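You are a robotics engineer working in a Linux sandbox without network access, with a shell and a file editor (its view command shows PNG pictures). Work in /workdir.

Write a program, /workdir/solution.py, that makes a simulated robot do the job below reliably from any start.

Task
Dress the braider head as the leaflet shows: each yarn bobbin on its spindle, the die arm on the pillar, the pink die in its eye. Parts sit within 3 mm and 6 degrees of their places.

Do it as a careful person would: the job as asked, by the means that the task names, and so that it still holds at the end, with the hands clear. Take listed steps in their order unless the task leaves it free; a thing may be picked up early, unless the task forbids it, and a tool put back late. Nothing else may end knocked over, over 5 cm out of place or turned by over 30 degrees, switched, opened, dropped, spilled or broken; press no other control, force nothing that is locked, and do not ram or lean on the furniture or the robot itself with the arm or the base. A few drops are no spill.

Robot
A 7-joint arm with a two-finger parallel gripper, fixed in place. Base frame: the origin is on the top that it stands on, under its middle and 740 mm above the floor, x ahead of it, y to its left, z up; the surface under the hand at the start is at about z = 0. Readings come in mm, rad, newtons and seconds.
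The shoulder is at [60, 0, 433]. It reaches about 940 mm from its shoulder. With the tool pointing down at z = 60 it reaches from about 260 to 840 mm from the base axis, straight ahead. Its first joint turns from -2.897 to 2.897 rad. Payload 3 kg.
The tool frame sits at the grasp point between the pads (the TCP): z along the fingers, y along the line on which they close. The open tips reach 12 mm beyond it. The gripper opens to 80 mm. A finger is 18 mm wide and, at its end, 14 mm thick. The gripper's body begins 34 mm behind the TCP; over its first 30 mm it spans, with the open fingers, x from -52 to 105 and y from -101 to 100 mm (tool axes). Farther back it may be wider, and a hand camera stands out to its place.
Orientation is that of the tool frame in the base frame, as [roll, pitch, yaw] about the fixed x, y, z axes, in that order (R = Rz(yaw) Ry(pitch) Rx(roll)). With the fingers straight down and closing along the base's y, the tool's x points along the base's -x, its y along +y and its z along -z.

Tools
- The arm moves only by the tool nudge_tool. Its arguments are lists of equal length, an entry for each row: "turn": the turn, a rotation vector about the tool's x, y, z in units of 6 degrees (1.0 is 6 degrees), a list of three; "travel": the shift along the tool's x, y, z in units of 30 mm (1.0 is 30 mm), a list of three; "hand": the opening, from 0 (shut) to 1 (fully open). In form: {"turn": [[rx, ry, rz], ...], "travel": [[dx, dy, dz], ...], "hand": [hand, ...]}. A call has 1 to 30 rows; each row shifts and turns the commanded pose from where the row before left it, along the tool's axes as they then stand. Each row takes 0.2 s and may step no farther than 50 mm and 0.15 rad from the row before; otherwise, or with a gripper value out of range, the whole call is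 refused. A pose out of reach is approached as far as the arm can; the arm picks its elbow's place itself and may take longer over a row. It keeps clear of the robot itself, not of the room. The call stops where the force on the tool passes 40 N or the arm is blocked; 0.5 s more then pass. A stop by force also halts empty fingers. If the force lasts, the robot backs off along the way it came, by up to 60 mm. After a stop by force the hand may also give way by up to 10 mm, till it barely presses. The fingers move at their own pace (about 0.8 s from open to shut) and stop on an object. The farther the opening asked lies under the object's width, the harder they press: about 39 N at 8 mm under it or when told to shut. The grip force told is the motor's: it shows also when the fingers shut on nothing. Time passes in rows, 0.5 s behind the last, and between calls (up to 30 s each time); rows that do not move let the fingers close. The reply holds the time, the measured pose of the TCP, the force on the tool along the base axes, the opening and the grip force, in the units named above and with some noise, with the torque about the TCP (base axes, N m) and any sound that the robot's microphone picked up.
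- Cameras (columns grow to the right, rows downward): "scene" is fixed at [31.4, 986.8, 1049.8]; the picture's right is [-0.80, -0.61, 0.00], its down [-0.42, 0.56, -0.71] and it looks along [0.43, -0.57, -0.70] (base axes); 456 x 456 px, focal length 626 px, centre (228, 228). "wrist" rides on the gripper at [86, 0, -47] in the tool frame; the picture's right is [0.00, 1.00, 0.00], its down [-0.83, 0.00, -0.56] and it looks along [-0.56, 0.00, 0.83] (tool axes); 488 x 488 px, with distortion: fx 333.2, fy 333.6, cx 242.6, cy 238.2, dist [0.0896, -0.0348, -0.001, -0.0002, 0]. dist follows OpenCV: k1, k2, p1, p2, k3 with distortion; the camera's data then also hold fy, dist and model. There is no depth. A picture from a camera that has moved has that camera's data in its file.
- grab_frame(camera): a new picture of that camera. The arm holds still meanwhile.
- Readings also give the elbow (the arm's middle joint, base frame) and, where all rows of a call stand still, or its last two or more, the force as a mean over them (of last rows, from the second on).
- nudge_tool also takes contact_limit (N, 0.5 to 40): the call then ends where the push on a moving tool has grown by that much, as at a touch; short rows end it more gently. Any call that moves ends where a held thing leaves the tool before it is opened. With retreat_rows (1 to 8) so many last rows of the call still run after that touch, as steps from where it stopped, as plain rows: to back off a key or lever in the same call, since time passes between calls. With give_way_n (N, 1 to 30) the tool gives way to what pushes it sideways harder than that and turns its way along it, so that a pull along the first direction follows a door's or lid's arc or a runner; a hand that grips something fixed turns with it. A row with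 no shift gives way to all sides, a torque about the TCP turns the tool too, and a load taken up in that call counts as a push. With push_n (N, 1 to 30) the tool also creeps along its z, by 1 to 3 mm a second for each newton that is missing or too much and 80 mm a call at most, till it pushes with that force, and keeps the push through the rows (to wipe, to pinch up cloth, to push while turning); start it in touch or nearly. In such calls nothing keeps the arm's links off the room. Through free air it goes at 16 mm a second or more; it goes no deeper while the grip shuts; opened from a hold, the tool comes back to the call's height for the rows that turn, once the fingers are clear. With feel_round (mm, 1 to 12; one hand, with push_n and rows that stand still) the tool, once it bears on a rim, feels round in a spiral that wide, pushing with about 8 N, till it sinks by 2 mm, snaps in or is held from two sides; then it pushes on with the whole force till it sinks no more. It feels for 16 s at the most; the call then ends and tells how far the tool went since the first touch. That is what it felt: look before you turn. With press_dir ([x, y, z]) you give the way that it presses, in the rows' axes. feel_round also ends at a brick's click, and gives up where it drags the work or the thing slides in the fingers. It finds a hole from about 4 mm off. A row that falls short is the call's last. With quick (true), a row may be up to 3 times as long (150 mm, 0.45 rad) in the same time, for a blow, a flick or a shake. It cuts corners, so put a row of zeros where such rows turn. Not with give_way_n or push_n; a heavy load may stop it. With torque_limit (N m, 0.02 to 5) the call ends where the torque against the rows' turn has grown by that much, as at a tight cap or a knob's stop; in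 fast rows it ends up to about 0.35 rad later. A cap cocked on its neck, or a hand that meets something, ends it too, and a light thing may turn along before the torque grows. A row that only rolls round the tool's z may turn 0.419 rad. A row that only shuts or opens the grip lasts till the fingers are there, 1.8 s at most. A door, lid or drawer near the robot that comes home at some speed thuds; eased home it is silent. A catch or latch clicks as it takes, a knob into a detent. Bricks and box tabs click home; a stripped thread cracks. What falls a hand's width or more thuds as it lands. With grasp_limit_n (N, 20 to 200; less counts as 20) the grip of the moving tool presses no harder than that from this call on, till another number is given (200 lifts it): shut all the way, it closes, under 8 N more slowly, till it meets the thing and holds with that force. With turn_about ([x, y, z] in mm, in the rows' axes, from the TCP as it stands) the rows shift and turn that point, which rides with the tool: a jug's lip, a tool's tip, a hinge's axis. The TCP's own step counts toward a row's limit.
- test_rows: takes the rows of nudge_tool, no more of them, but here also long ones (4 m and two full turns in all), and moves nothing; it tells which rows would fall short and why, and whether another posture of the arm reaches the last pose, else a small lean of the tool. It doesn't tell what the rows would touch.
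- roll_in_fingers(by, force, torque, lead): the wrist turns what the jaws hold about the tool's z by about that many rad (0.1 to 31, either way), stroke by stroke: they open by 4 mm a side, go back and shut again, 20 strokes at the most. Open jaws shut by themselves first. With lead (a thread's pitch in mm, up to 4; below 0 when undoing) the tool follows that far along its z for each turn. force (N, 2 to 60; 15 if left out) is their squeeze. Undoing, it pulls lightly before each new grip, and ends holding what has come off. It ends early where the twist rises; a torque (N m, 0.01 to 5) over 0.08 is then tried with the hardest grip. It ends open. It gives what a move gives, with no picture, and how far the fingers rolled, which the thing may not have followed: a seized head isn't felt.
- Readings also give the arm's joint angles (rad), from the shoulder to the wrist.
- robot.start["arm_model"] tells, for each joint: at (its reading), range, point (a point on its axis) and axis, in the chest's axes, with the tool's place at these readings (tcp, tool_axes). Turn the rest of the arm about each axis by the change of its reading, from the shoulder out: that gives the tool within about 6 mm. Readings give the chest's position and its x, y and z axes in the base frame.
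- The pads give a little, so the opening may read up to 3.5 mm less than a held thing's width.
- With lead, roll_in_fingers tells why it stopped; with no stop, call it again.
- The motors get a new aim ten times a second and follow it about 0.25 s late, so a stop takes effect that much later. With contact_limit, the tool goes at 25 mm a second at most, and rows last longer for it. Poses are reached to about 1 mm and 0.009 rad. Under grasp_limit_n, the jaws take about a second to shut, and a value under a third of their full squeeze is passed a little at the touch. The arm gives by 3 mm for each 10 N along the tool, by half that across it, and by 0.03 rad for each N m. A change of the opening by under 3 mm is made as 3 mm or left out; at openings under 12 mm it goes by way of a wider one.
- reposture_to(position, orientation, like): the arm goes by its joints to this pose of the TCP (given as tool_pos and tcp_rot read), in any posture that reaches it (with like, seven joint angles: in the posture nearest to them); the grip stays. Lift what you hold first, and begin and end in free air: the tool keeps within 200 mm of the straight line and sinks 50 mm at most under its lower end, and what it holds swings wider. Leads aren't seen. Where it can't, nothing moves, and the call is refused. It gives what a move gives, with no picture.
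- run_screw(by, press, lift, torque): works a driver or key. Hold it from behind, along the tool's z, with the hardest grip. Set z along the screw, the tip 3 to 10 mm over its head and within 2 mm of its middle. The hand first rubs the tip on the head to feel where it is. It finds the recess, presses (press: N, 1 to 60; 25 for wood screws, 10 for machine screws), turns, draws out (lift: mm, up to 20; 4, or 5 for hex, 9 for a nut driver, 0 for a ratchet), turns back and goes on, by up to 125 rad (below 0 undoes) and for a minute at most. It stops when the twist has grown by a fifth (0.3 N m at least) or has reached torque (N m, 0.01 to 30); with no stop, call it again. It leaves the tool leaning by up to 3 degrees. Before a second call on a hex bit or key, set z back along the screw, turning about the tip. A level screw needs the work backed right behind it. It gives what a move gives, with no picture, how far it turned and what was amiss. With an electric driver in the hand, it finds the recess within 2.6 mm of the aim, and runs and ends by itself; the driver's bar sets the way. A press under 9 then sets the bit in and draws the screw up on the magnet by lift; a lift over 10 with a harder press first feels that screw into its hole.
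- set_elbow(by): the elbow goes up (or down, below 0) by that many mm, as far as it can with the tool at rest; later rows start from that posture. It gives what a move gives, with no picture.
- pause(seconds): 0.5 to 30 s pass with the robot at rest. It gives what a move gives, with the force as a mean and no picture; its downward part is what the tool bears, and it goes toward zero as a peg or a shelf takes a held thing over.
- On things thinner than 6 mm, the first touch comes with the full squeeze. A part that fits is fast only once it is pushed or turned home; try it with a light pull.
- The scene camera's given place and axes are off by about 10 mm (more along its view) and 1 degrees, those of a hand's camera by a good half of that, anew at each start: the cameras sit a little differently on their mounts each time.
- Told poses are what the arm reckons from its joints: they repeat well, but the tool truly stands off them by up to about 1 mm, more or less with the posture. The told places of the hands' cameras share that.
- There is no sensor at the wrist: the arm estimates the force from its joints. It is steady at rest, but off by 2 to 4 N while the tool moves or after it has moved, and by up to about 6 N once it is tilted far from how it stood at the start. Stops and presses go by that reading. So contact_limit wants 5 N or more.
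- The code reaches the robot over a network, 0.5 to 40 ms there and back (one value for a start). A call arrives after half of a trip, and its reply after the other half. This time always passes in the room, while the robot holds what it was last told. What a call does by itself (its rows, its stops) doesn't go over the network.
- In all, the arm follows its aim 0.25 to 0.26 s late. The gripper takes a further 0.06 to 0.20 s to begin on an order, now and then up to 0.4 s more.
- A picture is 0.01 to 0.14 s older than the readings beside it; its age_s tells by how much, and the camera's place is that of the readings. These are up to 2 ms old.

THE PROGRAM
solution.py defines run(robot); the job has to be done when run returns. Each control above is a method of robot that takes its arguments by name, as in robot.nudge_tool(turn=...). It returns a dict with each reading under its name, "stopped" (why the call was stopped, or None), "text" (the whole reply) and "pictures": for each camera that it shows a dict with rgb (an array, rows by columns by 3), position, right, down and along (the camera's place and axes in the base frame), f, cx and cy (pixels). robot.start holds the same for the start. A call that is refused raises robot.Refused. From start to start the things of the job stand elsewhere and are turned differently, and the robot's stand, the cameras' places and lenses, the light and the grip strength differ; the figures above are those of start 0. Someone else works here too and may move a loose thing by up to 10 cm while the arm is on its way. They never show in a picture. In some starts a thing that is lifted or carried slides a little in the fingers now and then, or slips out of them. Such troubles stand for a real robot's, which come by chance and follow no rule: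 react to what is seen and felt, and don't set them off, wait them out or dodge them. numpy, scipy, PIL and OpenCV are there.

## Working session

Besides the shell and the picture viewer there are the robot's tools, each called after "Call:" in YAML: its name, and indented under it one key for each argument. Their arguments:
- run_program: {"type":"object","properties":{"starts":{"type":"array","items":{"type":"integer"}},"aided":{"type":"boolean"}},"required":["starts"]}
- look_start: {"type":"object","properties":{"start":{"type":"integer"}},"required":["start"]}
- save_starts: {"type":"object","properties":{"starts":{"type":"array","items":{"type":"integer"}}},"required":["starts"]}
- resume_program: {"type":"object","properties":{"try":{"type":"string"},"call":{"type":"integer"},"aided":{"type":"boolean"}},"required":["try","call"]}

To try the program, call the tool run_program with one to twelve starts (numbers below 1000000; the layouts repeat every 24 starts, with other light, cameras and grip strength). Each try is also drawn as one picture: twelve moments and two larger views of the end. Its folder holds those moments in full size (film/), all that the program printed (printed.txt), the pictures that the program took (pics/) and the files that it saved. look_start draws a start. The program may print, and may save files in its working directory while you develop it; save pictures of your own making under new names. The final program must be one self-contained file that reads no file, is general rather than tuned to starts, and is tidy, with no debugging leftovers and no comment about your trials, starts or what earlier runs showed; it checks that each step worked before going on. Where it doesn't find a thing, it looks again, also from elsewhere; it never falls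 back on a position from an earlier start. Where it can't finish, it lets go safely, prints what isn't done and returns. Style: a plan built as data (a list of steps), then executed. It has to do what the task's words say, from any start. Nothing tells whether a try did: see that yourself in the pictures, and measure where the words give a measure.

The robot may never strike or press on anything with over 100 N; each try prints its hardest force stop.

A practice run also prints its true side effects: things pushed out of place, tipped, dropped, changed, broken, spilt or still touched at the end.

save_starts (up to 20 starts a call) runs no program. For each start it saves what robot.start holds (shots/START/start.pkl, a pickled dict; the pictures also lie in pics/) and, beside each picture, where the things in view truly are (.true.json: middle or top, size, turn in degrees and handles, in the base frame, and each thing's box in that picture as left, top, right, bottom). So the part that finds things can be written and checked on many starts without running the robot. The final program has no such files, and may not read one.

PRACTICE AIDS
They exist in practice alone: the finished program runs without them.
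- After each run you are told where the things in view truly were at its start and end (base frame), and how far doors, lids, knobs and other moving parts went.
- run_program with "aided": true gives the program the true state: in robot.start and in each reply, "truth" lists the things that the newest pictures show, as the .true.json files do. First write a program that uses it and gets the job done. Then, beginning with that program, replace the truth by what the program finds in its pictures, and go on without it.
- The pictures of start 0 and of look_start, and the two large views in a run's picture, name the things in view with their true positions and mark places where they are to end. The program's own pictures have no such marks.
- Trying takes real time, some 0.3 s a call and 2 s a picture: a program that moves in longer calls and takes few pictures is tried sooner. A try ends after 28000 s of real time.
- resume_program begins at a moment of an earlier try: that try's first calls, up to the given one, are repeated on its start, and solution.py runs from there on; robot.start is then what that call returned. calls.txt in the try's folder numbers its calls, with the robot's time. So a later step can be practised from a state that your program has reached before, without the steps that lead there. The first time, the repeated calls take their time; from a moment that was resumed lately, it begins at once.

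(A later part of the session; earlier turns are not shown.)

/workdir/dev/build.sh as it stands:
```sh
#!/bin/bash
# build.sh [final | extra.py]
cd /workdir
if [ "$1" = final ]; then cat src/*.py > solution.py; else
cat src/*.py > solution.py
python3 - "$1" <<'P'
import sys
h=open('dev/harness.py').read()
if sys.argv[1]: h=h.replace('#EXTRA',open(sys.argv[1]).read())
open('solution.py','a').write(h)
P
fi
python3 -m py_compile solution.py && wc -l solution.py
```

Call:
run_program:
  starts: [128,120,144,145,146,147,148,149,150,151,152,153]

```text
start 128: the program ran to its end; ended at 603 s after 363 calls; force stops 0; side effects: none; picture: runs/030_start128/film.png
truly, at the start (base frame, mm): yarn bobbin middle [809.0, -394.0, 35.0], turned -159.0 degrees; yarn bobbin middle [630.0, -173.0, 35.0], turned 117.0 degrees; yarn bobbin middle [348.0, -31.0, 35.0], turned 101.0 degrees; yarn bobbin middle [743.0, -514.0, 35.0], turned 73.0 degrees; yarn bobbin middle [311.0, 153.0, 35.0], turned 128.0 degrees; yarn bobbin middle [438.0, -357.0, 35.0], turned -106.0 degrees; yarn bobbin middle [746.0, -317.0, 35.0], turned 133.0 degrees; yarn bobbin middle [274.0, 52.0, 35.0], turned 75.0 degrees; die arm middle [151.0, -200.0, 12.0], turned -30.0 degrees; braiding die middle [255.0, 107.0, 14.0], turned 138.0 degrees
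truly, at the end (base frame, mm): yarn bobbin middle [485.0, -210.0, 81.0], turned 96.0 degrees; yarn bobbin middle [485.0, -142.0, 81.0], turned 122.0 degrees; yarn bobbin middle [438.0, -93.0, 81.0], turned 101.0 degrees; yarn bobbin middle [437.0, -257.0, 81.0], turned 132.0 degrees; yarn bobbin middle [323.0, -142.0, 81.0], turned -7.0 degrees; yarn bobbin middle [322.0, -209.0, 81.0], turned -70.0 degrees; yarn bobbin middle [371.0, -257.0, 81.0], turned -150.0 degrees; yarn bobbin middle [370.0, -94.0, 81.0], turned 48.0 degrees; die arm middle [352.0, -227.0, 146.0], turned 135.0 degrees; braiding die middle [404.0, -176.0, 144.0], turned 77.0 degrees

start 120: the program ran to its end; ended at 611 s after 368 calls; force stops 0; side effects: none; picture: runs/030_start120/film.png
truly, at the start (base frame, mm): yarn bobbin middle [905.0, 156.0, 35.0], turned -1.0 degrees; yarn bobbin middle [638.0, 104.0, 35.0], turned 150.0 degrees; yarn bobbin middle [605.0, 218.0, 35.0], turned 27.0 degrees; yarn bobbin middle [725.0, 329.0, 35.0], turned -136.0 degrees; yarn bobbin middle [492.0, 325.0, 35.0], turned -171.0 degrees; yarn bobbin middle [778.0, 147.0, 35.0], turned -34.0 degrees; yarn bobbin middle [592.0, 291.0, 35.0], turned -97.0 degrees; yarn bobbin middle [277.0, 328.0, 35.0], turned -95.0 degrees; die arm middle [309.0, -48.0, 12.0], turned -8.0 degrees; braiding die middle [201.0, 175.0, 14.0], turned 7.0 degrees
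truly, at the end (base frame, mm): yarn bobbin middle [491.0, 195.0, 81.0], turned 92.0 degrees; yarn bobbin middle [377.0, 81.0, 81.0], turned 166.0 degrees; yarn bobbin middle [444.0, 81.0, 81.0], turned 13.0 degrees; yarn bobbin middle [444.0, 244.0, 81.0], turned -137.0 degrees; yarn bobbin middle [329.0, 128.0, 81.0], turned -171.0 degrees; yarn bobbin middle [492.0, 128.0, 81.0], turned -33.0 degrees; yarn bobbin middle [377.0, 244.0, 81.0], turned -22.0 degrees; yarn bobbin middle [328.0, 196.0, 81.0], turned -109.0 degrees; die arm middle [410.0, 89.0, 146.0], turned -180.0 degrees; braiding die middle [409.0, 162.0, 144.0], turned -20.0 degrees

start 144: the program ran to its end; ended at 648 s after 406 calls; force stops 0; side effects: none; picture: runs/030_start144/film.png
truly, at the start (base frame, mm): yarn bobbin middle [905.0, 156.0, 35.0], turned -1.0 degrees; yarn bobbin middle [638.0, 104.0, 35.0], turned 150.0 degrees; yarn bobbin middle [605.0, 218.0, 35.0], turned 27.0 degrees; yarn bobbin middle [725.0, 329.0, 35.0], turned -136.0 degrees; yarn bobbin middle [492.0, 325.0, 35.0], turned -171.0 degrees; yarn bobbin middle [778.0, 147.0, 35.0], turned -34.0 degrees; yarn bobbin middle [592.0, 291.0, 35.0], turned -97.0 degrees; yarn bobbin middle [277.0, 328.0, 35.0], turned -95.0 degrees; die arm middle [309.0, -48.0, 12.0], turned -8.0 degrees; braiding die middle [201.0, 175.0, 14.0], turned 7.0 degrees; braider leaflet middle [740.0, -83.0, 133.0], turned 170.0 degrees
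truly, at the end (base frame, mm): yarn bobbin middle [492.0, 196.0, 81.0], turned 62.0 degrees; yarn bobbin middle [376.0, 81.0, 81.0], turned 166.0 degrees; yarn bobbin middle [444.0, 81.0, 81.0], turned 13.0 degrees; yarn bobbin middle [444.0, 244.0, 81.0], turned -140.0 degrees; yarn bobbin middle [329.0, 129.0, 81.0], turned 174.0 degrees; yarn bobbin middle [492.0, 128.0, 81.0], turned -31.0 degrees; yarn bobbin middle [376.0, 244.0, 81.0], turned -21.0 degrees; yarn bobbin middle [329.0, 196.0, 81.0], turned -106.0 degrees; die arm middle [410.0, 88.0, 146.0], turned -180.0 degrees; braiding die middle [410.0, 162.0, 144.0], turned -22.0 degrees

start 145: the program ran to its end; ended at 528 s after 326 calls; force stops 0; side effects: none; picture: runs/030_start145/film.png
truly, at the start (base frame, mm): yarn bobbin middle [285.0, -726.0, 35.0], turned -52.0 degrees; yarn bobbin middle [293.0, -632.0, 35.0], turned 44.0 degrees; yarn bobbin middle [378.0, -311.0, 35.0], turned 82.0 degrees; yarn bobbin middle [403.0, -580.0, 35.0], turned -47.0 degrees; yarn bobbin middle [380.0, -210.0, 35.0], turned 53.0 degrees; yarn bobbin middle [377.0, -784.0, 35.0], turned 140.0 degrees; yarn bobbin middle [201.0, -770.0, 35.0], turned -129.0 degrees; yarn bobbin middle [376.0, -437.0, 35.0], turned -26.0 degrees; die arm middle [240.0, -168.0, 12.0], turned -114.0 degrees; braiding die middle [89.0, -272.0, 14.0], turned 143.0 degrees
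truly, at the end (base frame, mm): yarn bobbin middle [246.0, -542.0, 81.0], turned -51.0 degrees; yarn bobbin middle [131.0, -426.0, 81.0], turned 13.0 degrees; yarn bobbin middle [294.0, -427.0, 81.0], turned 67.0 degrees; yarn bobbin middle [293.0, -494.0, 81.0], turned -45.0 degrees; yarn bobbin middle [178.0, -378.0, 81.0], turned 8.0 degrees; yarn bobbin middle [179.0, -541.0, 81.0], turned -8.0 degrees; yarn bobbin middle [130.0, -494.0, 81.0], turned -157.0 degrees; yarn bobbin middle [246.0, -379.0, 81.0], turned 79.0 degrees; die arm middle [138.0, -460.0, 146.0], turned 90.0 degrees; braiding die middle [212.0, -460.0, 144.0], turned 160.0 degrees; braider leaflet middle [-25.0, -664.0, 133.0], turned 101.0 degrees

start 146: the program ran to its end; ended at 620 s after 401 calls; force stops 0; side effects: none; picture: runs/030_start146/film.png
truly, at the start (base frame, mm): yarn bobbin middle [394.0, -788.0, 35.0], turned -122.0 degrees; yarn bobbin middle [237.0, -599.0, 35.0], turned -10.0 degrees; yarn bobbin middle [426.0, -406.0, 35.0], turned -77.0 degrees; yarn bobbin middle [314.0, -627.0, 35.0], turned -128.0 degrees; yarn bobbin middle [320.0, -18.0, 35.0], turned -61.0 degrees; yarn bobbin middle [189.0, -703.0, 35.0], turned 95.0 degrees; yarn bobbin middle [425.0, -673.0, 35.0], turned -10.0 degrees; yarn bobbin middle [379.0, -232.0, 35.0], turned 24.0 degrees; die arm middle [234.0, -132.0, 12.0], turned -110.0 degrees; braiding die middle [308.0, -254.0, 14.0], turned -51.0 degrees
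truly, at the end (base frame, mm): yarn bobbin middle [296.0, -492.0, 81.0], turned 58.0 degrees; yarn bobbin middle [229.0, -491.0, 81.0], turned 12.0 degrees; yarn bobbin middle [344.0, -376.0, 81.0], turned -18.0 degrees; yarn bobbin middle [343.0, -444.0, 81.0], turned -65.0 degrees; yarn bobbin middle [228.0, -328.0, 81.0], turned -105.0 degrees; yarn bobbin middle [181.0, -376.0, 81.0], turned 96.0 degrees; yarn bobbin middle [180.0, -444.0, 81.0], turned 69.0 degrees; yarn bobbin middle [295.0, -328.0, 81.0], turned -6.0 degrees; die arm middle [188.0, -410.0, 146.0], turned 90.0 degrees; braiding die middle [262.0, -410.0, 144.0], turned -68.0 degrees
Setback at the spindle 1: stopped in row 7: the held thing left the tool; the commanded pose is now the measured one
Setback at the spindle 7: stopped in row 6: the held thing left the tool; the commanded pose is now the measured one

start 147: the program ran to its end; ended at 535 s after 334 calls; force stops 0; side effects: none; picture: runs/030_start147/film.png
truly, at the start (base frame, mm): yarn bobbin middle [366.0, -215.0, 35.0], turned 93.0 degrees; yarn bobbin middle [568.0, -639.0, 35.0], turned -134.0 degrees; yarn bobbin middle [126.0, -353.0, 35.0], turned 52.0 degrees; yarn bobbin middle [641.0, -542.0, 35.0], turned -16.0 degrees; yarn bobbin middle [329.0, -139.0, 35.0], turned -44.0 degrees; yarn bobbin middle [486.0, -491.0, 35.0], turned 161.0 degrees; yarn bobbin middle [484.0, -699.0, 35.0], turned 49.0 degrees; yarn bobbin middle [235.0, -142.0, 35.0], turned -138.0 degrees; die arm middle [66.0, -284.0, 12.0], turned -20.0 degrees; braiding die middle [265.0, -52.0, 14.0], turned -157.0 degrees
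truly, at the end (base frame, mm): yarn bobbin middle [415.0, -421.0, 81.0], turned 79.0 degrees; yarn bobbin middle [253.0, -421.0, 81.0], turned -145.0 degrees; yarn bobbin middle [368.0, -307.0, 81.0], turned 126.0 degrees; yarn bobbin middle [415.0, -354.0, 81.0], turned -45.0 degrees; yarn bobbin middle [252.0, -355.0, 81.0], turned -120.0 degrees; yarn bobbin middle [367.0, -469.0, 81.0], turned 86.0 degrees; yarn bobbin middle [301.0, -469.0, 81.0], turned -101.0 degrees; yarn bobbin middle [301.0, -306.0, 81.0], turned -153.0 degrees; die arm middle [282.0, -440.0, 146.0], turned 135.0 degrees; braiding die middle [333.0, -388.0, 144.0], turned 159.0 degrees; braider leaflet middle [326.0, -799.0, 133.0], turned 138.0 degrees

start 148: the program ran to its end; ended at 627 s after 387 calls; force stops 0; side effects: none; picture: runs/030_start148/film.png
truly, at the start (base frame, mm): yarn bobbin middle [710.0, 113.0, 35.0], turned 43.0 degrees; yarn bobbin middle [624.0, 308.0, 35.0], turned 157.0 degrees; yarn bobbin middle [231.0, 277.0, 35.0], turned 60.0 degrees; yarn bobbin middle [805.0, 114.0, 35.0], turned 54.0 degrees; yarn bobbin middle [291.0, 124.0, 35.0], turned -149.0 degrees; yarn bobbin middle [675.0, 238.0, 35.0], turned -124.0 degrees; yarn bobbin middle [804.0, 190.0, 35.0], turned 112.0 degrees; yarn bobbin middle [447.0, 322.0, 35.0], turned -22.0 degrees; die arm middle [340.0, 10.0, 12.0], turned -79.0 degrees; braiding die middle [359.0, 152.0, 14.0], turned -161.0 degrees
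truly, at the end (base frame, mm): yarn bobbin middle [591.0, 196.0, 81.0], turned 59.0 degrees; yarn bobbin middle [544.0, 244.0, 81.0], turned 102.0 degrees; yarn bobbin middle [477.0, 243.0, 81.0], turned 31.0 degrees; yarn bobbin middle [591.0, 129.0, 81.0], turned 53.0 degrees; yarn bobbin middle [428.0, 129.0, 81.0], turned 122.0 degrees; yarn bobbin middle [476.0, 81.0, 81.0], turned -139.0 degrees; yarn bobbin middle [544.0, 80.0, 81.0], turned 115.0 degrees; yarn bobbin middle [428.0, 195.0, 81.0], turned -35.0 degrees; die arm middle [510.0, 89.0, 146.0], turned -180.0 degrees; braiding die middle [510.0, 162.0, 144.0], turned -176.0 degrees; braider leaflet middle [709.0, -111.0, 133.0], turned -164.0 degrees
Setback at the spindle 5: stopped in row 5: the held thing left the tool; the commanded pose is now the measured one

start 149: the program ran to its end; ended at 581 s after 359 calls; force stops 0; side effects: none; picture: runs/030_start149/film.png
truly, at the start (base frame, mm): yarn bobbin middle [623.0, -377.0, 35.0], turned 132.0 degrees; yarn bobbin middle [619.0, -507.0, 35.0], turned 37.0 degrees; yarn bobbin middle [343.0, -118.0, 35.0], turned 45.0 degrees; yarn bobbin middle [661.0, -450.0, 35.0], turned 17.0 degrees; yarn bobbin middle [266.0, 37.0, 35.0], turned -143.0 degrees; yarn bobbin middle [532.0, -464.0, 35.0], turned -97.0 degrees; yarn bobbin middle [731.0, -437.0, 35.0], turned 43.0 degrees; yarn bobbin middle [386.0, -20.0, 35.0], turned -38.0 degrees; die arm middle [552.0, -143.0, 12.0], turned 35.0 degrees; braiding die middle [275.0, -167.0, 14.0], turned -138.0 degrees
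truly, at the end (base frame, mm): yarn bobbin middle [521.0, -316.0, 81.0], turned 87.0 degrees; yarn bobbin middle [473.0, -363.0, 81.0], turned 52.0 degrees; yarn bobbin middle [474.0, -200.0, 81.0], turned 30.0 degrees; yarn bobbin middle [521.0, -248.0, 81.0], turned 37.0 degrees; yarn bobbin middle [359.0, -247.0, 81.0], turned 82.0 degrees; yarn bobbin middle [359.0, -315.0, 81.0], turned -82.0 degrees; yarn bobbin middle [406.0, -362.0, 81.0], turned 147.0 degrees; yarn bobbin middle [406.0, -200.0, 81.0], turned -72.0 degrees; die arm middle [388.0, -334.0, 146.0], turned 135.0 degrees; braiding die middle [440.0, -282.0, 144.0], turned -137.0 degrees
Setback at the spindle 7: stopped in row 12: the held thing left the tool; the commanded pose is now the measured one

start 150: the program ran to its end; ended at 603 s after 396 calls; force stops 0; side effects: none; picture: runs/030_start150/film.png
truly, at the start (base frame, mm): yarn bobbin middle [599.0, 336.0, 35.0], turned 117.0 degrees; yarn bobbin middle [806.0, 259.0, 35.0], turned 13.0 degrees; yarn bobbin middle [358.0, 76.0, 35.0], turned 1.0 degrees; yarn bobbin middle [836.0, 339.0, 35.0], turned -171.0 degrees; yarn bobbin middle [295.0, 170.0, 35.0], turned 101.0 degrees; yarn bobbin middle [652.0, 155.0, 35.0], turned 135.0 degrees; yarn bobbin middle [707.0, 354.0, 35.0], turned -22.0 degrees; yarn bobbin middle [308.0, 256.0, 35.0], turned -7.0 degrees; die arm middle [390.0, 377.0, 12.0], turned -65.0 degrees; braiding die middle [256.0, 308.0, 14.0], turned -7.0 degrees
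truly, at the end (base frame, mm): yarn bobbin middle [541.0, 246.0, 81.0], turned 105.0 degrees; yarn bobbin middle [542.0, 179.0, 81.0], turned 15.0 degrees; yarn bobbin middle [494.0, 131.0, 81.0], turned -44.0 degrees; yarn bobbin middle [494.0, 294.0, 81.0], turned 128.0 degrees; yarn bobbin middle [378.0, 179.0, 81.0], turned 86.0 degrees; yarn bobbin middle [426.0, 131.0, 81.0], turned 150.0 degrees; yarn bobbin middle [426.0, 294.0, 81.0], turned -8.0 degrees; yarn bobbin middle [379.0, 246.0, 81.0], turned -79.0 degrees; die arm middle [460.0, 139.0, 146.0], turned -180.0 degrees; braiding die middle [460.0, 212.0, 144.0], turned -38.0 degrees; braider leaflet middle [623.0, -108.0, 133.0], turned -174.0 degrees
Setback at the spindle 6: stopped in row 11: the held thing left the tool; the commanded pose is now the measured one
Setback at the pillar: stopped in row 4: the held thing left the tool; the commanded pose is now the measured one

start 151: the program ran to its end; ended at 549 s after 335 calls; force stops 0; side effects: none; picture: runs/030_start151/film.png
truly, at the start (base frame, mm): yarn bobbin middle [416.0, 428.0, 35.0], turned 130.0 degrees; yarn bobbin middle [846.0, 338.0, 35.0], turned 32.0 degrees; yarn bobbin middle [319.0, 448.0, 35.0], turned 37.0 degrees; yarn bobbin middle [598.0, 200.0, 35.0], turned 92.0 degrees; yarn bobbin middle [34.0, 319.0, 35.0], turned 61.0 degrees; yarn bobbin middle [514.0, 415.0, 35.0], turned -159.0 degrees; yarn bobbin middle [591.0, 434.0, 35.0], turned -66.0 degrees; yarn bobbin middle [219.0, 459.0, 35.0], turned -67.0 degrees; die arm middle [190.0, 336.0, 12.0], turned 62.0 degrees; braiding die middle [243.0, 222.0, 14.0], turned -178.0 degrees; braider leaflet middle [711.0, 3.0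, 133.0], turned -175.0 degrees
truly, at the end (base frame, mm): yarn bobbin middle [491.0, 296.0, 81.0], turned -6.0 degrees; yarn bobbin middle [492.0, 229.0, 81.0], turned -118.0 degrees; yarn bobbin middle [377.0, 343.0, 81.0], turned 37.0 degrees; yarn bobbin middle [376.0, 181.0, 81.0], turned 122.0 degrees; yarn bobbin middle [329.0, 228.0, 81.0], turned 15.0 degrees; yarn bobbin middle [444.0, 343.0, 81.0], turned 125.0 degrees; yarn bobbin middle [444.0, 182.0, 81.0], turned -81.0 degrees; yarn bobbin middle [328.0, 296.0, 81.0], turned -99.0 degrees; die arm middle [410.0, 189.0, 146.0], turned -180.0 degrees; braiding die middle [410.0, 262.0, 144.0], turned 167.0 degrees

start 152: the program ran to its end; ended at 648 s after 390 calls; force stops 0; side effects: none; picture: runs/030_start152/film.png
truly, at the start (base frame, mm): yarn bobbin middle [809.0, -394.0, 35.0], turned -159.0 degrees; yarn bobbin middle [630.0, -173.0, 35.0], turned 117.0 degrees; yarn bobbin middle [348.0, -31.0, 35.0], turned 101.0 degrees; yarn bobbin middle [743.0, -514.0, 35.0], turned 73.0 degrees; yarn bobbin middle [311.0, 153.0, 35.0], turned 128.0 degrees; yarn bobbin middle [438.0, -357.0, 35.0], turned -106.0 degrees; yarn bobbin middle [746.0, -317.0, 35.0], turned 133.0 degrees; yarn bobbin middle [274.0, 52.0, 35.0], turned 75.0 degrees; die arm middle [151.0, -200.0, 12.0], turned -30.0 degrees; braiding die middle [255.0, 107.0, 14.0], turned 138.0 degrees
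truly, at the end (base frame, mm): yarn bobbin middle [486.0, -209.0, 81.0], turned 23.0 degrees; yarn bobbin middle [486.0, -142.0, 81.0], turned 117.0 degrees; yarn bobbin middle [439.0, -93.0, 81.0], turned 101.0 degrees; yarn bobbin middle [439.0, -256.0, 81.0], turned -83.0 degrees; yarn bobbin middle [323.0, -142.0, 81.0], turned 52.0 degrees; yarn bobbin middle [323.0, -210.0, 81.0], turned -72.0 degrees; yarn bobbin middle [371.0, -257.0, 81.0], turned -152.0 degrees; yarn bobbin middle [370.0, -94.0, 81.0], turned 49.0 degrees; die arm middle [352.0, -227.0, 146.0], turned 135.0 degrees; braiding die middle [404.0, -176.0, 144.0], turned 78.0 degrees
Setback at the spindle 2: the red bobbin is no longer where it was

start 153: the program ran to its end; ended at 869 s after 575 calls; force stops 0; side effects: none; picture: runs/030_start153/film.png
truly, at the start (base frame, mm): yarn bobbin middle [496.0, 135.0, 35.0], turned 144.0 degrees; yarn bobbin middle [595.0, 103.0, 35.0], turned 62.0 degrees; yarn bobbin middle [325.0, -3.0, 35.0], turned -80.0 degrees; yarn bobbin middle [914.0, 116.0, 35.0], turned -175.0 degrees; yarn bobbin middle [251.0, 119.0, 35.0], turned 152.0 degrees; yarn bobbin middle [807.0, -48.0, 35.0], turned -165.0 degrees; yarn bobbin middle [705.0, 34.0, 35.0], turned -130.0 degrees; yarn bobbin middle [314.0, -99.0, 35.0], turned -67.0 degrees; die arm middle [229.0, -153.0, 12.0], turned 12.0 degrees; braiding die middle [360.0, 123.0, 14.0], turned -16.0 degrees; braider leaflet middle [663.0, -352.0, 133.0], turned 177.0 degrees
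truly, at the end (base frame, mm): yarn bobbin middle [591.0, -4.0, 81.0], turned 128.0 degrees; yarn bobbin middle [543.0, 44.0, 81.0], turned 113.0 degrees; yarn bobbin middle [476.0, 44.0, 81.0], turned -90.0 degrees; yarn bobbin middle [476.0, -119.0, 81.0], turned 84.0 degrees; yarn bobbin middle [429.0, -72.0, 81.0], turned 47.0 degrees; yarn bobbin middle [591.0, -72.0, 81.0], turned 107.0 degrees; yarn bobbin middle [544.0, -120.0, 81.0], turned -153.0 degrees; yarn bobbin middle [429.0, -5.0, 81.0], turned -35.0 degrees; die arm middle [510.0, -111.0, 146.0], turned -180.0 degrees; braiding die middle [510.0, -38.0, 144.0], turned -47.0 degrees; braider leaflet middle [663.0, -352.0, 133.0], turned 177.0 degrees
Setback at the spindle 4: stopped in row 7: the held thing left the tool; the commanded pose is now the measured one
Setback at the spindle 8: stopped in row 8: the held thing left the tool; the commanded pose is now the measured one
Setback at the spindle 8: stopped in row 4: the held thing left the tool; the commanded pose is now the measured one
Setback at the spindle 8: stopped in row 14: the held thing left the tool; the commanded pose is now the measured one
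Setback at the spindle 1: the white bobbin is no longer where it was
Setback at the spindle 7: stopped in row 14: the held thing left the tool; the commanded pose is now the measured one
```

```bash
cd /workdir; dev/build.sh final; awk 'length>120' solution.py; grep -n "truth\|pickle\|open(\|harness\|log(" solution.py; python3 -m pyflakes solution.py 2>&1 | head; md5sum solution.py; cp solution.py /tmp/final_v1.py
```

```text
1606 solution.py
403:    shade = view.sample(np.log(view.raw.mean(2) + 8), grid)
501:    shades = [np.log(cv2.GaussianBlur(view.raw.mean(2), (0, 0), 2.5) + 8) for view in views]
python3.13: No module named pyflakes
37df5a427a1b43b80786cdca9c8733c2  solution.py
```

Call:
run_program:
  starts: [12,13,14,15,16,17,18,19,20,21,22,23]

```text
start 12: the program ran to its end; ended at 626 s after 421 calls; force stops 0; side effects: none; picture: runs/031_start12/film.png
truly, at the start (base frame, mm): yarn bobbin middle [392.0, -25.0, 35.0], turned -135.0 degrees; yarn bobbin middle [607.0, -280.0, 35.0], turned -152.0 degrees; yarn bobbin middle [570.0, -197.0, 35.0], turned 56.0 degrees; yarn bobbin middle [712.0, -349.0, 35.0], turned 31.0 degrees; yarn bobbin middle [432.0, -97.0, 35.0], turned 113.0 degrees; yarn bobbin middle [602.0, -501.0, 35.0], turned 24.0 degrees; yarn bobbin middle [548.0, -367.0, 35.0], turned 120.0 degrees; yarn bobbin middle [200.0, -192.0, 35.0], turned -163.0 degrees; die arm middle [232.0, 54.0, 12.0], turned -114.0 degrees; braiding die middle [469.0, -50.0, 14.0], turned -48.0 degrees; braider leaflet middle [357.0, -610.0, 133.0], turned 137.0 degrees
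truly, at the end (base frame, mm): yarn bobbin middle [324.0, -212.0, 81.0], turned -136.0 degrees; yarn bobbin middle [371.0, -165.0, 81.0], turned -149.0 degrees; yarn bobbin middle [439.0, -165.0, 81.0], turned 41.0 degrees; yarn bobbin middle [486.0, -213.0, 81.0], turned 28.0 degrees; yarn bobbin middle [485.0, -280.0, 81.0], turned 54.0 degrees; yarn bobbin middle [439.0, -328.0, 81.0], turned 27.0 degrees; yarn bobbin middle [371.0, -328.0, 81.0], turned 105.0 degrees; yarn bobbin middle [324.0, -280.0, 81.0], turned -54.0 degrees; die arm middle [353.0, -298.0, 146.0], turned 135.0 degrees; braiding die middle [404.0, -246.0, 144.0], turned -79.0 degrees; braider leaflet middle [357.0, -610.0, 133.0], turned 137.0 degrees
Setback at the spindle 3: stopped in row 5: the held thing left the tool; the commanded pose is now the measured one
Setback at the spindle 3: the white bobbin is no longer where it was
Setback at the pillar: stopped in row 7: the held thing left the tool; the commanded pose is now the measured one

start 13: the program ran to its end; ended at 640 s after 410 calls; force stops 0; side effects: none; picture: runs/031_start13/film.png
truly, at the start (base frame, mm): yarn bobbin middle [720.0, 133.0, 35.0], turned 22.0 degrees; yarn bobbin middle [635.0, 272.0, 35.0], turned 129.0 degrees; yarn bobbin middle [662.0, 340.0, 35.0], turned -70.0 degrees; yarn bobbin middle [747.0, 278.0, 35.0], turned 150.0 degrees; yarn bobbin middle [359.0, 354.0, 35.0], turned 45.0 degrees; yarn bobbin middle [847.0, 167.0, 35.0], turned 61.0 degrees; yarn bobbin middle [738.0, 370.0, 35.0], turned -136.0 degrees; yarn bobbin middle [267.0, 261.0, 35.0], turned 14.0 degrees; die arm middle [266.0, 137.0, 12.0], turned 35.0 degrees; braiding die middle [269.0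, 317.0, 14.0], turned -108.0 degrees
truly, at the end (base frame, mm): yarn bobbin middle [541.0, 246.0, 81.0], turned 37.0 degrees; yarn bobbin middle [494.0, 294.0, 81.0], turned 131.0 degrees; yarn bobbin middle [427.0, 294.0, 81.0], turned -100.0 degrees; yarn bobbin middle [541.0, 178.0, 81.0], turned 143.0 degrees; yarn bobbin middle [379.0, 178.0, 81.0], turned 31.0 degrees; yarn bobbin middle [427.0, 130.0, 81.0], turned 31.0 degrees; yarn bobbin middle [494.0, 131.0, 81.0], turned -46.0 degrees; yarn bobbin middle [379.0, 245.0, 81.0], turned 45.0 degrees; die arm middle [460.0, 139.0, 146.0], turned -180.0 degrees; braiding die middle [460.0, 212.0, 144.0], turned -138.0 degrees
Setback at the pillar: the die arm is no longer where it was
Setback at the pillar: stopped in row 4: the held thing left the tool; the commanded pose is now the measured one

start 14: the program ran to its end; ended at 544 s after 362 calls; force stops 0; side effects: none; picture: runs/031_start14/film.png
truly, at the start (base frame, mm): yarn bobbin middle [278.0, -15.0, 35.0], turned 153.0 degrees; yarn bobbin middle [255.0, 71.0, 35.0], turned 1.0 degrees; yarn bobbin middle [595.0, 315.0, 35.0], turned -176.0 degrees; yarn bobbin middle [225.0, 162.0, 35.0], turned 125.0 degrees; yarn bobbin middle [542.0, 451.0, 35.0], turned -104.0 degrees; yarn bobbin middle [219.0, -92.0, 35.0], turned 161.0 degrees; yarn bobbin middle [372.0, 50.0, 35.0], turned 132.0 degrees; yarn bobbin middle [741.0, 442.0, 35.0], turned -141.0 degrees; die arm middle [479.0, 527.0, 12.0], turned 113.0 degrees; braiding die middle [534.0, 181.0, 14.0], turned -4.0 degrees
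truly, at the end (base frame, mm): yarn bobbin middle [357.0, 221.0, 81.0], turned 119.0 degrees; yarn bobbin middle [308.0, 269.0, 81.0], turned 43.0 degrees; yarn bobbin middle [472.0, 269.0, 81.0], turned -177.0 degrees; yarn bobbin middle [356.0, 384.0, 81.0], turned 144.0 degrees; yarn bobbin middle [424.0, 384.0, 81.0], turned -104.0 degrees; yarn bobbin middle [424.0, 222.0, 81.0], turned -150.0 degrees; yarn bobbin middle [309.0, 336.0, 81.0], turned 135.0 degrees; yarn bobbin middle [471.0, 337.0, 81.0], turned 114.0 degrees; die arm middle [338.0, 355.0, 146.0], turned 45.0 degrees; braiding die middle [390.0, 303.0, 144.0], turned 11.0 degrees
Setback at the spindle 5: the white bobbin is no longer where it was

start 15: the program ran to its end; ended at 732 s after 454 calls; force stops 0; side effects: none; picture: runs/031_start15/film.png
truly, at the start (base frame, mm): yarn bobbin middle [585.0, 338.0, 35.0], turned -162.0 degrees; yarn bobbin middle [777.0, 331.0, 35.0], turned 108.0 degrees; yarn bobbin middle [464.0, 358.0, 35.0], turned 1.0 degrees; yarn bobbin middle [673.0, 191.0, 35.0], turned -161.0 degrees; yarn bobbin middle [211.0, 297.0, 35.0], turned 30.0 degrees; yarn bobbin middle [518.0, 367.0, 35.0], turned 28.0 degrees; yarn bobbin middle [893.0, 233.0, 35.0], turned 60.0 degrees; yarn bobbin middle [407.0, 379.0, 35.0], turned 179.0 degrees; die arm middle [260.0, 84.0, 12.0], turned 130.0 degrees; braiding die middle [283.0, 294.0, 14.0], turned 21.0 degrees; braider leaflet middle [769.0, -37.0, 133.0], turned -171.0 degrees
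truly, at the end (base frame, mm): yarn bobbin middle [542.0, 246.0, 81.0], turned 95.0 degrees; yarn bobbin middle [542.0, 178.0, 81.0], turned 108.0 degrees; yarn bobbin middle [426.0, 293.0, 81.0], turned 61.0 degrees; yarn bobbin middle [427.0, 130.0, 81.0], turned -160.0 degrees; yarn bobbin middle [379.0, 178.0, 81.0], turned 30.0 degrees; yarn bobbin middle [493.0, 293.0, 81.0], turned -3.0 degrees; yarn bobbin middle [494.0, 131.0, 81.0], turned -179.0 degrees; yarn bobbin middle [379.0, 246.0, 81.0], turned 164.0 degrees; die arm middle [460.0, 139.0, 146.0], turned -180.0 degrees; braiding die middle [460.0, 212.0, 144.0], turned -9.0 degrees; braider leaflet middle [769.0, -37.0, 133.0], turned -171.0 degrees
Setback: the pillar was not found
Setback: the pillar was not found

start 16: the program ran to its end; ended at 541 s after 356 calls; force stops 0; side effects: none; picture: runs/031_start16/film.png
truly, at the start (base frame, mm): yarn bobbin middle [769.0, -435.0, 35.0], turned 76.0 degrees; yarn bobbin middle [678.0, -332.0, 35.0], turned 1.0 degrees; yarn bobbin middle [294.0, 102.0, 35.0], turned 27.0 degrees; yarn bobbin middle [653.0, -425.0, 35.0], turned 162.0 degrees; yarn bobbin middle [415.0, 45.0, 35.0], turned -6.0 degrees; yarn bobbin middle [742.0, -174.0, 35.0], turned -15.0 degrees; yarn bobbin middle [603.0, -280.0, 35.0], turned 55.0 degrees; yarn bobbin middle [524.0, 12.0, 35.0], turned -93.0 degrees; die arm middle [318.0, -46.0, 12.0], turned 115.0 degrees; braiding die middle [316.0, 182.0, 14.0], turned -86.0 degrees
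truly, at the end (base frame, mm): yarn bobbin middle [557.0, -209.0, 81.0], turned -13.0 degrees; yarn bobbin middle [510.0, -257.0, 81.0], turned 2.0 degrees; yarn bobbin middle [509.0, -95.0, 81.0], turned -34.0 degrees; yarn bobbin middle [394.0, -209.0, 81.0], turned -168.0 degrees; yarn bobbin middle [394.0, -141.0, 81.0], turned -36.0 degrees; yarn bobbin middle [557.0, -142.0, 81.0], turned -11.0 degrees; yarn bobbin middle [442.0, -257.0, 81.0], turned 56.0 degrees; yarn bobbin middle [442.0, -94.0, 81.0], turned -120.0 degrees; die arm middle [423.0, -228.0, 146.0], turned 135.0 degrees; braiding die middle [475.0, -175.0, 144.0], turned -146.0 degrees
Setback at the spindle 1: the white bobbin is no longer where it was

start 17: the program ran to its end; ended at 564 s after 346 calls; force stops 0; side effects: none; picture: runs/031_start17/film.png
truly, at the start (base frame, mm): yarn bobbin middle [116.0, -702.0, 35.0], turned -146.0 degrees; yarn bobbin middle [364.0, -599.0, 35.0], turned -113.0 degrees; yarn bobbin middle [251.0, -385.0, 35.0], turned 85.0 degrees; yarn bobbin middle [282.0, -628.0, 35.0], turned -150.0 degrees; yarn bobbin middle [247.0, -326.0, 35.0], turned -98.0 degrees; yarn bobbin middle [248.0, -804.0, 35.0], turned 4.0 degrees; yarn bobbin middle [197.0, -732.0, 35.0], turned 57.0 degrees; yarn bobbin middle [310.0, -364.0, 35.0], turned -72.0 degrees; die arm middle [149.0, -235.0, 12.0], turned -23.0 degrees; braiding die middle [261.0, -173.0, 14.0], turned -102.0 degrees
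truly, at the end (base frame, mm): yarn bobbin middle [196.0, -591.0, 81.0], turned -101.0 degrees; yarn bobbin middle [243.0, -544.0, 81.0], turned -126.0 degrees; yarn bobbin middle [243.0, -477.0, 81.0], turned 69.0 degrees; yarn bobbin middle [80.0, -476.0, 81.0], turned -30.0 degrees; yarn bobbin middle [128.0, -428.0, 81.0], turned -98.0 degrees; yarn bobbin middle [128.0, -591.0, 81.0], turned -131.0 degrees; yarn bobbin middle [80.0, -544.0, 81.0], turned 27.0 degrees; yarn bobbin middle [196.0, -429.0, 81.0], turned -117.0 degrees; die arm middle [88.0, -510.0, 146.0], turned 90.0 degrees; braiding die middle [162.0, -510.0, 144.0], turned -148.0 degrees; braider leaflet middle [-64.0, -813.0, 133.0], turned 103.0 degrees
Setback: the pillar was not found

start 18: the program ran to its end; ended at 576 s after 360 calls; force stops 0; side effects: none; picture: runs/031_start18/film.png
truly, at the start (base frame, mm): yarn bobbin middle [278.0, -573.0, 35.0], turned 5.0 degrees; yarn bobbin middle [182.0, -762.0, 35.0], turned 100.0 degrees; yarn bobbin middle [15.0, -231.0, 35.0], turned -119.0 degrees; yarn bobbin middle [122.0, -587.0, 35.0], turned 123.0 degrees; yarn bobbin middle [264.0, -135.0, 35.0], turned 141.0 degrees; yarn bobbin middle [272.0, -822.0, 35.0], turned -57.0 degrees; yarn bobbin middle [224.0, -678.0, 35.0], turned -95.0 degrees; yarn bobbin middle [270.0, -68.0, 35.0], turned 74.0 degrees; die arm middle [330.0, -324.0, 12.0], turned 165.0 degrees; braiding die middle [223.0, -235.0, 14.0], turned -172.0 degrees
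truly, at the end (base frame, mm): yarn bobbin middle [196.0, -492.0, 81.0], turned -25.0 degrees; yarn bobbin middle [128.0, -492.0, 81.0], turned 100.0 degrees; yarn bobbin middle [81.0, -444.0, 81.0], turned -89.0 degrees; yarn bobbin middle [81.0, -376.0, 81.0], turned -41.0 degrees; yarn bobbin middle [128.0, -329.0, 81.0], turned 35.0 degrees; yarn bobbin middle [244.0, -444.0, 81.0], turned 94.0 degrees; yarn bobbin middle [243.0, -376.0, 81.0], turned -80.0 degrees; yarn bobbin middle [196.0, -328.0, 81.0], turned 17.0 degrees; die arm middle [88.0, -410.0, 146.0], turned 90.0 degrees; braiding die middle [162.0, -411.0, 144.0], turned 158.0 degrees
Setback at the spindle 6: the red bobbin is no longer where it was

start 19: the program ran to its end; ended at 512 s after 333 calls; force stops 0; side effects: none; picture: runs/031_start19/film.png
truly, at the start (base frame, mm): yarn bobbin middle [436.0, -636.0, 35.0], turned -99.0 degrees; yarn bobbin middle [394.0, -707.0, 35.0], turned -102.0 degrees; yarn bobbin middle [282.0, 40.0, 35.0], turned 41.0 degrees; yarn bobbin middle [358.0, -236.0, 35.0], turned -80.0 degrees; yarn bobbin middle [40.0, -272.0, 35.0], turned -119.0 degrees; yarn bobbin middle [252.0, -635.0, 35.0], turned 28.0 degrees; yarn bobbin middle [438.0, -503.0, 35.0], turned -178.0 degrees; yarn bobbin middle [159.0, -302.0, 35.0], turned -22.0 degrees; die arm middle [348.0, -142.0, 12.0], turned 105.0 degrees; braiding die middle [201.0, -247.0, 14.0], turned 82.0 degrees
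truly, at the end (base frame, mm): yarn bobbin middle [296.0, -492.0, 81.0], turned -99.0 degrees; yarn bobbin middle [343.0, -444.0, 81.0], turned -103.0 degrees; yarn bobbin middle [181.0, -444.0, 81.0], turned -47.0 degrees; yarn bobbin middle [295.0, -328.0, 81.0], turned -48.0 degrees; yarn bobbin middle [229.0, -329.0, 81.0], turned -73.0 degrees; yarn bobbin middle [228.0, -492.0, 81.0], turned 30.0 degrees; yarn bobbin middle [344.0, -376.0, 81.0], turned -178.0 degrees; yarn bobbin middle [181.0, -377.0, 81.0], turned -97.0 degrees; die arm middle [188.0, -410.0, 146.0], turned 90.0 degrees; braiding die middle [262.0, -410.0, 144.0], turned 82.0 degrees

start 20: the program ran to its end; ended at 521 s after 332 calls; force stops 0; side effects: none; picture: runs/031_start20/film.png
truly, at the start (base frame, mm): yarn bobbin middle [607.0, -134.0, 35.0], turned -131.0 degrees; yarn bobbin middle [588.0, -486.0, 35.0], turned -26.0 degrees; yarn bobbin middle [505.0, -91.0, 35.0], turned -89.0 degrees; yarn bobbin middle [661.0, -334.0, 35.0], turned 64.0 degrees; yarn bobbin middle [272.0, 72.0, 35.0], turned 175.0 degrees; yarn bobbin middle [766.0, -403.0, 35.0], turned -154.0 degrees; yarn bobbin middle [722.0, -489.0, 35.0], turned 66.0 degrees; yarn bobbin middle [374.0, 17.0, 35.0], turned 169.0 degrees; die arm middle [238.0, -159.0, 12.0], turned -170.0 degrees; braiding die middle [407.0, -108.0, 14.0], turned -52.0 degrees
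truly, at the end (base frame, mm): yarn bobbin middle [557.0, -279.0, 81.0], turned -146.0 degrees; yarn bobbin middle [394.0, -280.0, 81.0], turned -26.0 degrees; yarn bobbin middle [509.0, -165.0, 81.0], turned -58.0 degrees; yarn bobbin middle [557.0, -213.0, 81.0], turned 50.0 degrees; yarn bobbin middle [394.0, -213.0, 81.0], turned 40.0 degrees; yarn bobbin middle [510.0, -327.0, 81.0], turned 72.0 degrees; yarn bobbin middle [442.0, -328.0, 81.0], turned -128.0 degrees; yarn bobbin middle [442.0, -165.0, 81.0], turned 146.0 degrees; die arm middle [423.0, -298.0, 146.0], turned 135.0 degrees; braiding die middle [475.0, -246.0, 144.0], turned -127.0 degrees; braider leaflet middle [367.0, -559.0, 133.0], turned 152.0 degrees

start 21: the program ran to its end; ended at 581 s after 356 calls; force stops 0; side effects: none; picture: runs/031_start21/film.png
truly, at the start (base frame, mm): yarn bobbin middle [711.0, 372.0, 35.0], turned 20.0 degrees; yarn bobbin middle [781.0, 358.0, 35.0], turned 75.0 degrees; yarn bobbin middle [154.0, 329.0, 35.0], turned -149.0 degrees; yarn bobbin middle [679.0, 300.0, 35.0], turned -100.0 degrees; yarn bobbin middle [313.0, 296.0, 35.0], turned -63.0 degrees; yarn bobbin middle [639.0, 211.0, 35.0], turned -48.0 degrees; yarn bobbin middle [714.0, 154.0, 35.0], turned -119.0 degrees; yarn bobbin middle [76.0, 375.0, 35.0], turned -10.0 degrees; die arm middle [280.0, 23.0, 12.0], turned 11.0 degrees; braiding die middle [316.0, 391.0, 14.0], turned 18.0 degrees
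truly, at the end (base frame, mm): yarn bobbin middle [541.0, 246.0, 81.0], turned 20.0 degrees; yarn bobbin middle [493.0, 294.0, 81.0], turned 33.0 degrees; yarn bobbin middle [426.0, 294.0, 81.0], turned 164.0 degrees; yarn bobbin middle [426.0, 132.0, 81.0], turned -98.0 degrees; yarn bobbin middle [379.0, 178.0, 81.0], turned -49.0 degrees; yarn bobbin middle [541.0, 178.0, 81.0], turned -140.0 degrees; yarn bobbin middle [494.0, 131.0, 81.0], turned -117.0 degrees; yarn bobbin middle [378.0, 246.0, 81.0], turned -53.0 degrees; die arm middle [460.0, 139.0, 146.0], turned -180.0 degrees; braiding die middle [460.0, 212.0, 144.0], turned -6.0 degrees
Setback at the spindle 4: the blue bobbin is no longer where it was

start 22: the program ran to its end; ended at 521 s after 331 calls; force stops 0; side effects: none; picture: runs/031_start22/film.png
truly, at the start (base frame, mm): yarn bobbin middle [570.0, 358.0, 35.0], turned 135.0 degrees; yarn bobbin middle [591.0, 96.0, 35.0], turned 150.0 degrees; yarn bobbin middle [283.0, 295.0, 35.0], turned 106.0 degrees; yarn bobbin middle [627.0, 184.0, 35.0], turned -69.0 degrees; yarn bobbin middle [391.0, 375.0, 35.0], turned -100.0 degrees; yarn bobbin middle [642.0, 268.0, 35.0], turned -127.0 degrees; yarn bobbin middle [867.0, 262.0, 35.0], turned 117.0 degrees; yarn bobbin middle [156.0, 336.0, 35.0], turned -118.0 degrees; die arm middle [297.0, 93.0, 12.0], turned 156.0 degrees; braiding die middle [214.0, 347.0, 14.0], turned 130.0 degrees
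truly, at the end (base frame, mm): yarn bobbin middle [541.0, 246.0, 81.0], turned 121.0 degrees; yarn bobbin middle [427.0, 130.0, 81.0], turned 164.0 degrees; yarn bobbin middle [426.0, 293.0, 81.0], turned 94.0 degrees; yarn bobbin middle [541.0, 178.0, 81.0], turned -161.0 degrees; yarn bobbin middle [379.0, 178.0, 81.0], turned -130.0 degrees; yarn bobbin middle [494.0, 293.0, 81.0], turned -47.0 degrees; yarn bobbin middle [494.0, 130.0, 81.0], turned -78.0 degrees; yarn bobbin middle [379.0, 246.0, 81.0], turned -146.0 degrees; die arm middle [460.0, 138.0, 146.0], turned -180.0 degrees; braiding die middle [459.0, 212.0, 144.0], turned 84.0 degrees

start 23: the program ran to its end; ended at 580 s after 371 calls; force stops 0; side effects: none; picture: runs/031_start23/film.png
truly, at the start (base frame, mm): yarn bobbin middle [354.0, -287.0, 35.0], turned -89.0 degrees; yarn bobbin middle [107.0, -627.0, 35.0], turned 33.0 degrees; yarn bobbin middle [333.0, -563.0, 35.0], turned -28.0 degrees; yarn bobbin middle [63.0, -470.0, 35.0], turned -6.0 degrees; yarn bobbin middle [272.0, -557.0, 35.0], turned 97.0 degrees; yarn bobbin middle [192.0, -824.0, 35.0], turned 174.0 degrees; yarn bobbin middle [280.0, -758.0, 35.0], turned 103.0 degrees; yarn bobbin middle [280.0, -142.0, 35.0], turned 45.0 degrees; die arm middle [19.0, -208.0, 12.0], turned -123.0 degrees; braiding die middle [364.0, -341.0, 14.0], turned 179.0 degrees
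truly, at the end (base frame, mm): yarn bobbin middle [179.0, -329.0, 81.0], turned -148.0 degrees; yarn bobbin middle [178.0, -491.0, 81.0], turned 34.0 degrees; yarn bobbin middle [293.0, -376.0, 81.0], turned -28.0 degrees; yarn bobbin middle [130.0, -376.0, 81.0], turned -170.0 degrees; yarn bobbin middle [245.0, -492.0, 81.0], turned 127.0 degrees; yarn bobbin middle [293.0, -444.0, 81.0], turned 128.0 degrees; yarn bobbin middle [131.0, -444.0, 81.0], turned 165.0 degrees; yarn bobbin middle [245.0, -329.0, 81.0], turned 17.0 degrees; die arm middle [138.0, -410.0, 146.0], turned 90.0 degrees; braiding die middle [212.0, -410.0, 144.0], turned 168.0 degrees
Setback at the spindle 8: stopped in row 6: the held thing left the tool; the commanded pose is now the measured one
```

```bash
cd /workdir; ls runs/031_start15/pics | head -30; cat runs/031_start15/pics/$(ls runs/031_start15/pics | grep json | sed -n 3p); grep -h "pillar lead" runs/0{26,27,29,30}*/log.txt | awk '{print $3}' | sort -n | tr '\n' ' '
python3 - <<'P'
import glob,cv2,numpy as np
ims=[]
for r in ('031_start15','031_start17'):
    P=sorted(p for p in glob.glob(f'/workdir/runs/{r}/pics/*wrist.png'))
    ims.append(np.hstack([cv2.imread(p) for p in P[1:4]]))
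cv2.imwrite('/tmp/a.png',np.vstack(ims))
P
```

```text
000_scene.json
000_scene.png
000_wrist.json
000_wrist.png
005_wrist.json
005_wrist.png
009_wrist.json
009_wrist.png
013_wrist.json
013_wrist.png
016_wrist.json
016_wrist.png
020_wrist.json
020_wrist.png
024_wrist.json
024_wrist.png
027_wrist.json
027_wrist.png
031_wrist.json
031_wrist.png
034_wrist.json
034_wrist.png
038_wrist.json
038_wrist.png
042_wrist.json
042_wrist.png
046_wrist.json
046_wrist.png
050_wrist.json
050_wrist.png
{"position": [449.7, 200.4, 414.5], "right": [-0.4529, 0.8916, -0.0003], "down": [0.88, 0.4471, 0.1605], "along": [0.1432, 0.0725, -0.987], "f": 333.2, "cx": 242.6, "cy": 238.2, "fy": 333.6, "dist": [0.0896, -0.0348, -0.001, -0.0002, 0], "model": "radial", "age_s": 0.055}0.20 0.21 0.23 0.24 0.24 0.25 0.25 0.27 0.29 0.29 0.33 0.34 0.35 0.35 0.35 0.37 0.37 0.37 0.39 0.39 0.39 0.40 0.42 0.42 0.44 0.44 0.46 0.46 0.47 0.48 0.48 0.48 0.49 0.49 0.49 0.50 0.50 0.50 0.51 0.51 0.51 0.53 0.54 0.54 0.54 0.56 0.56 
```

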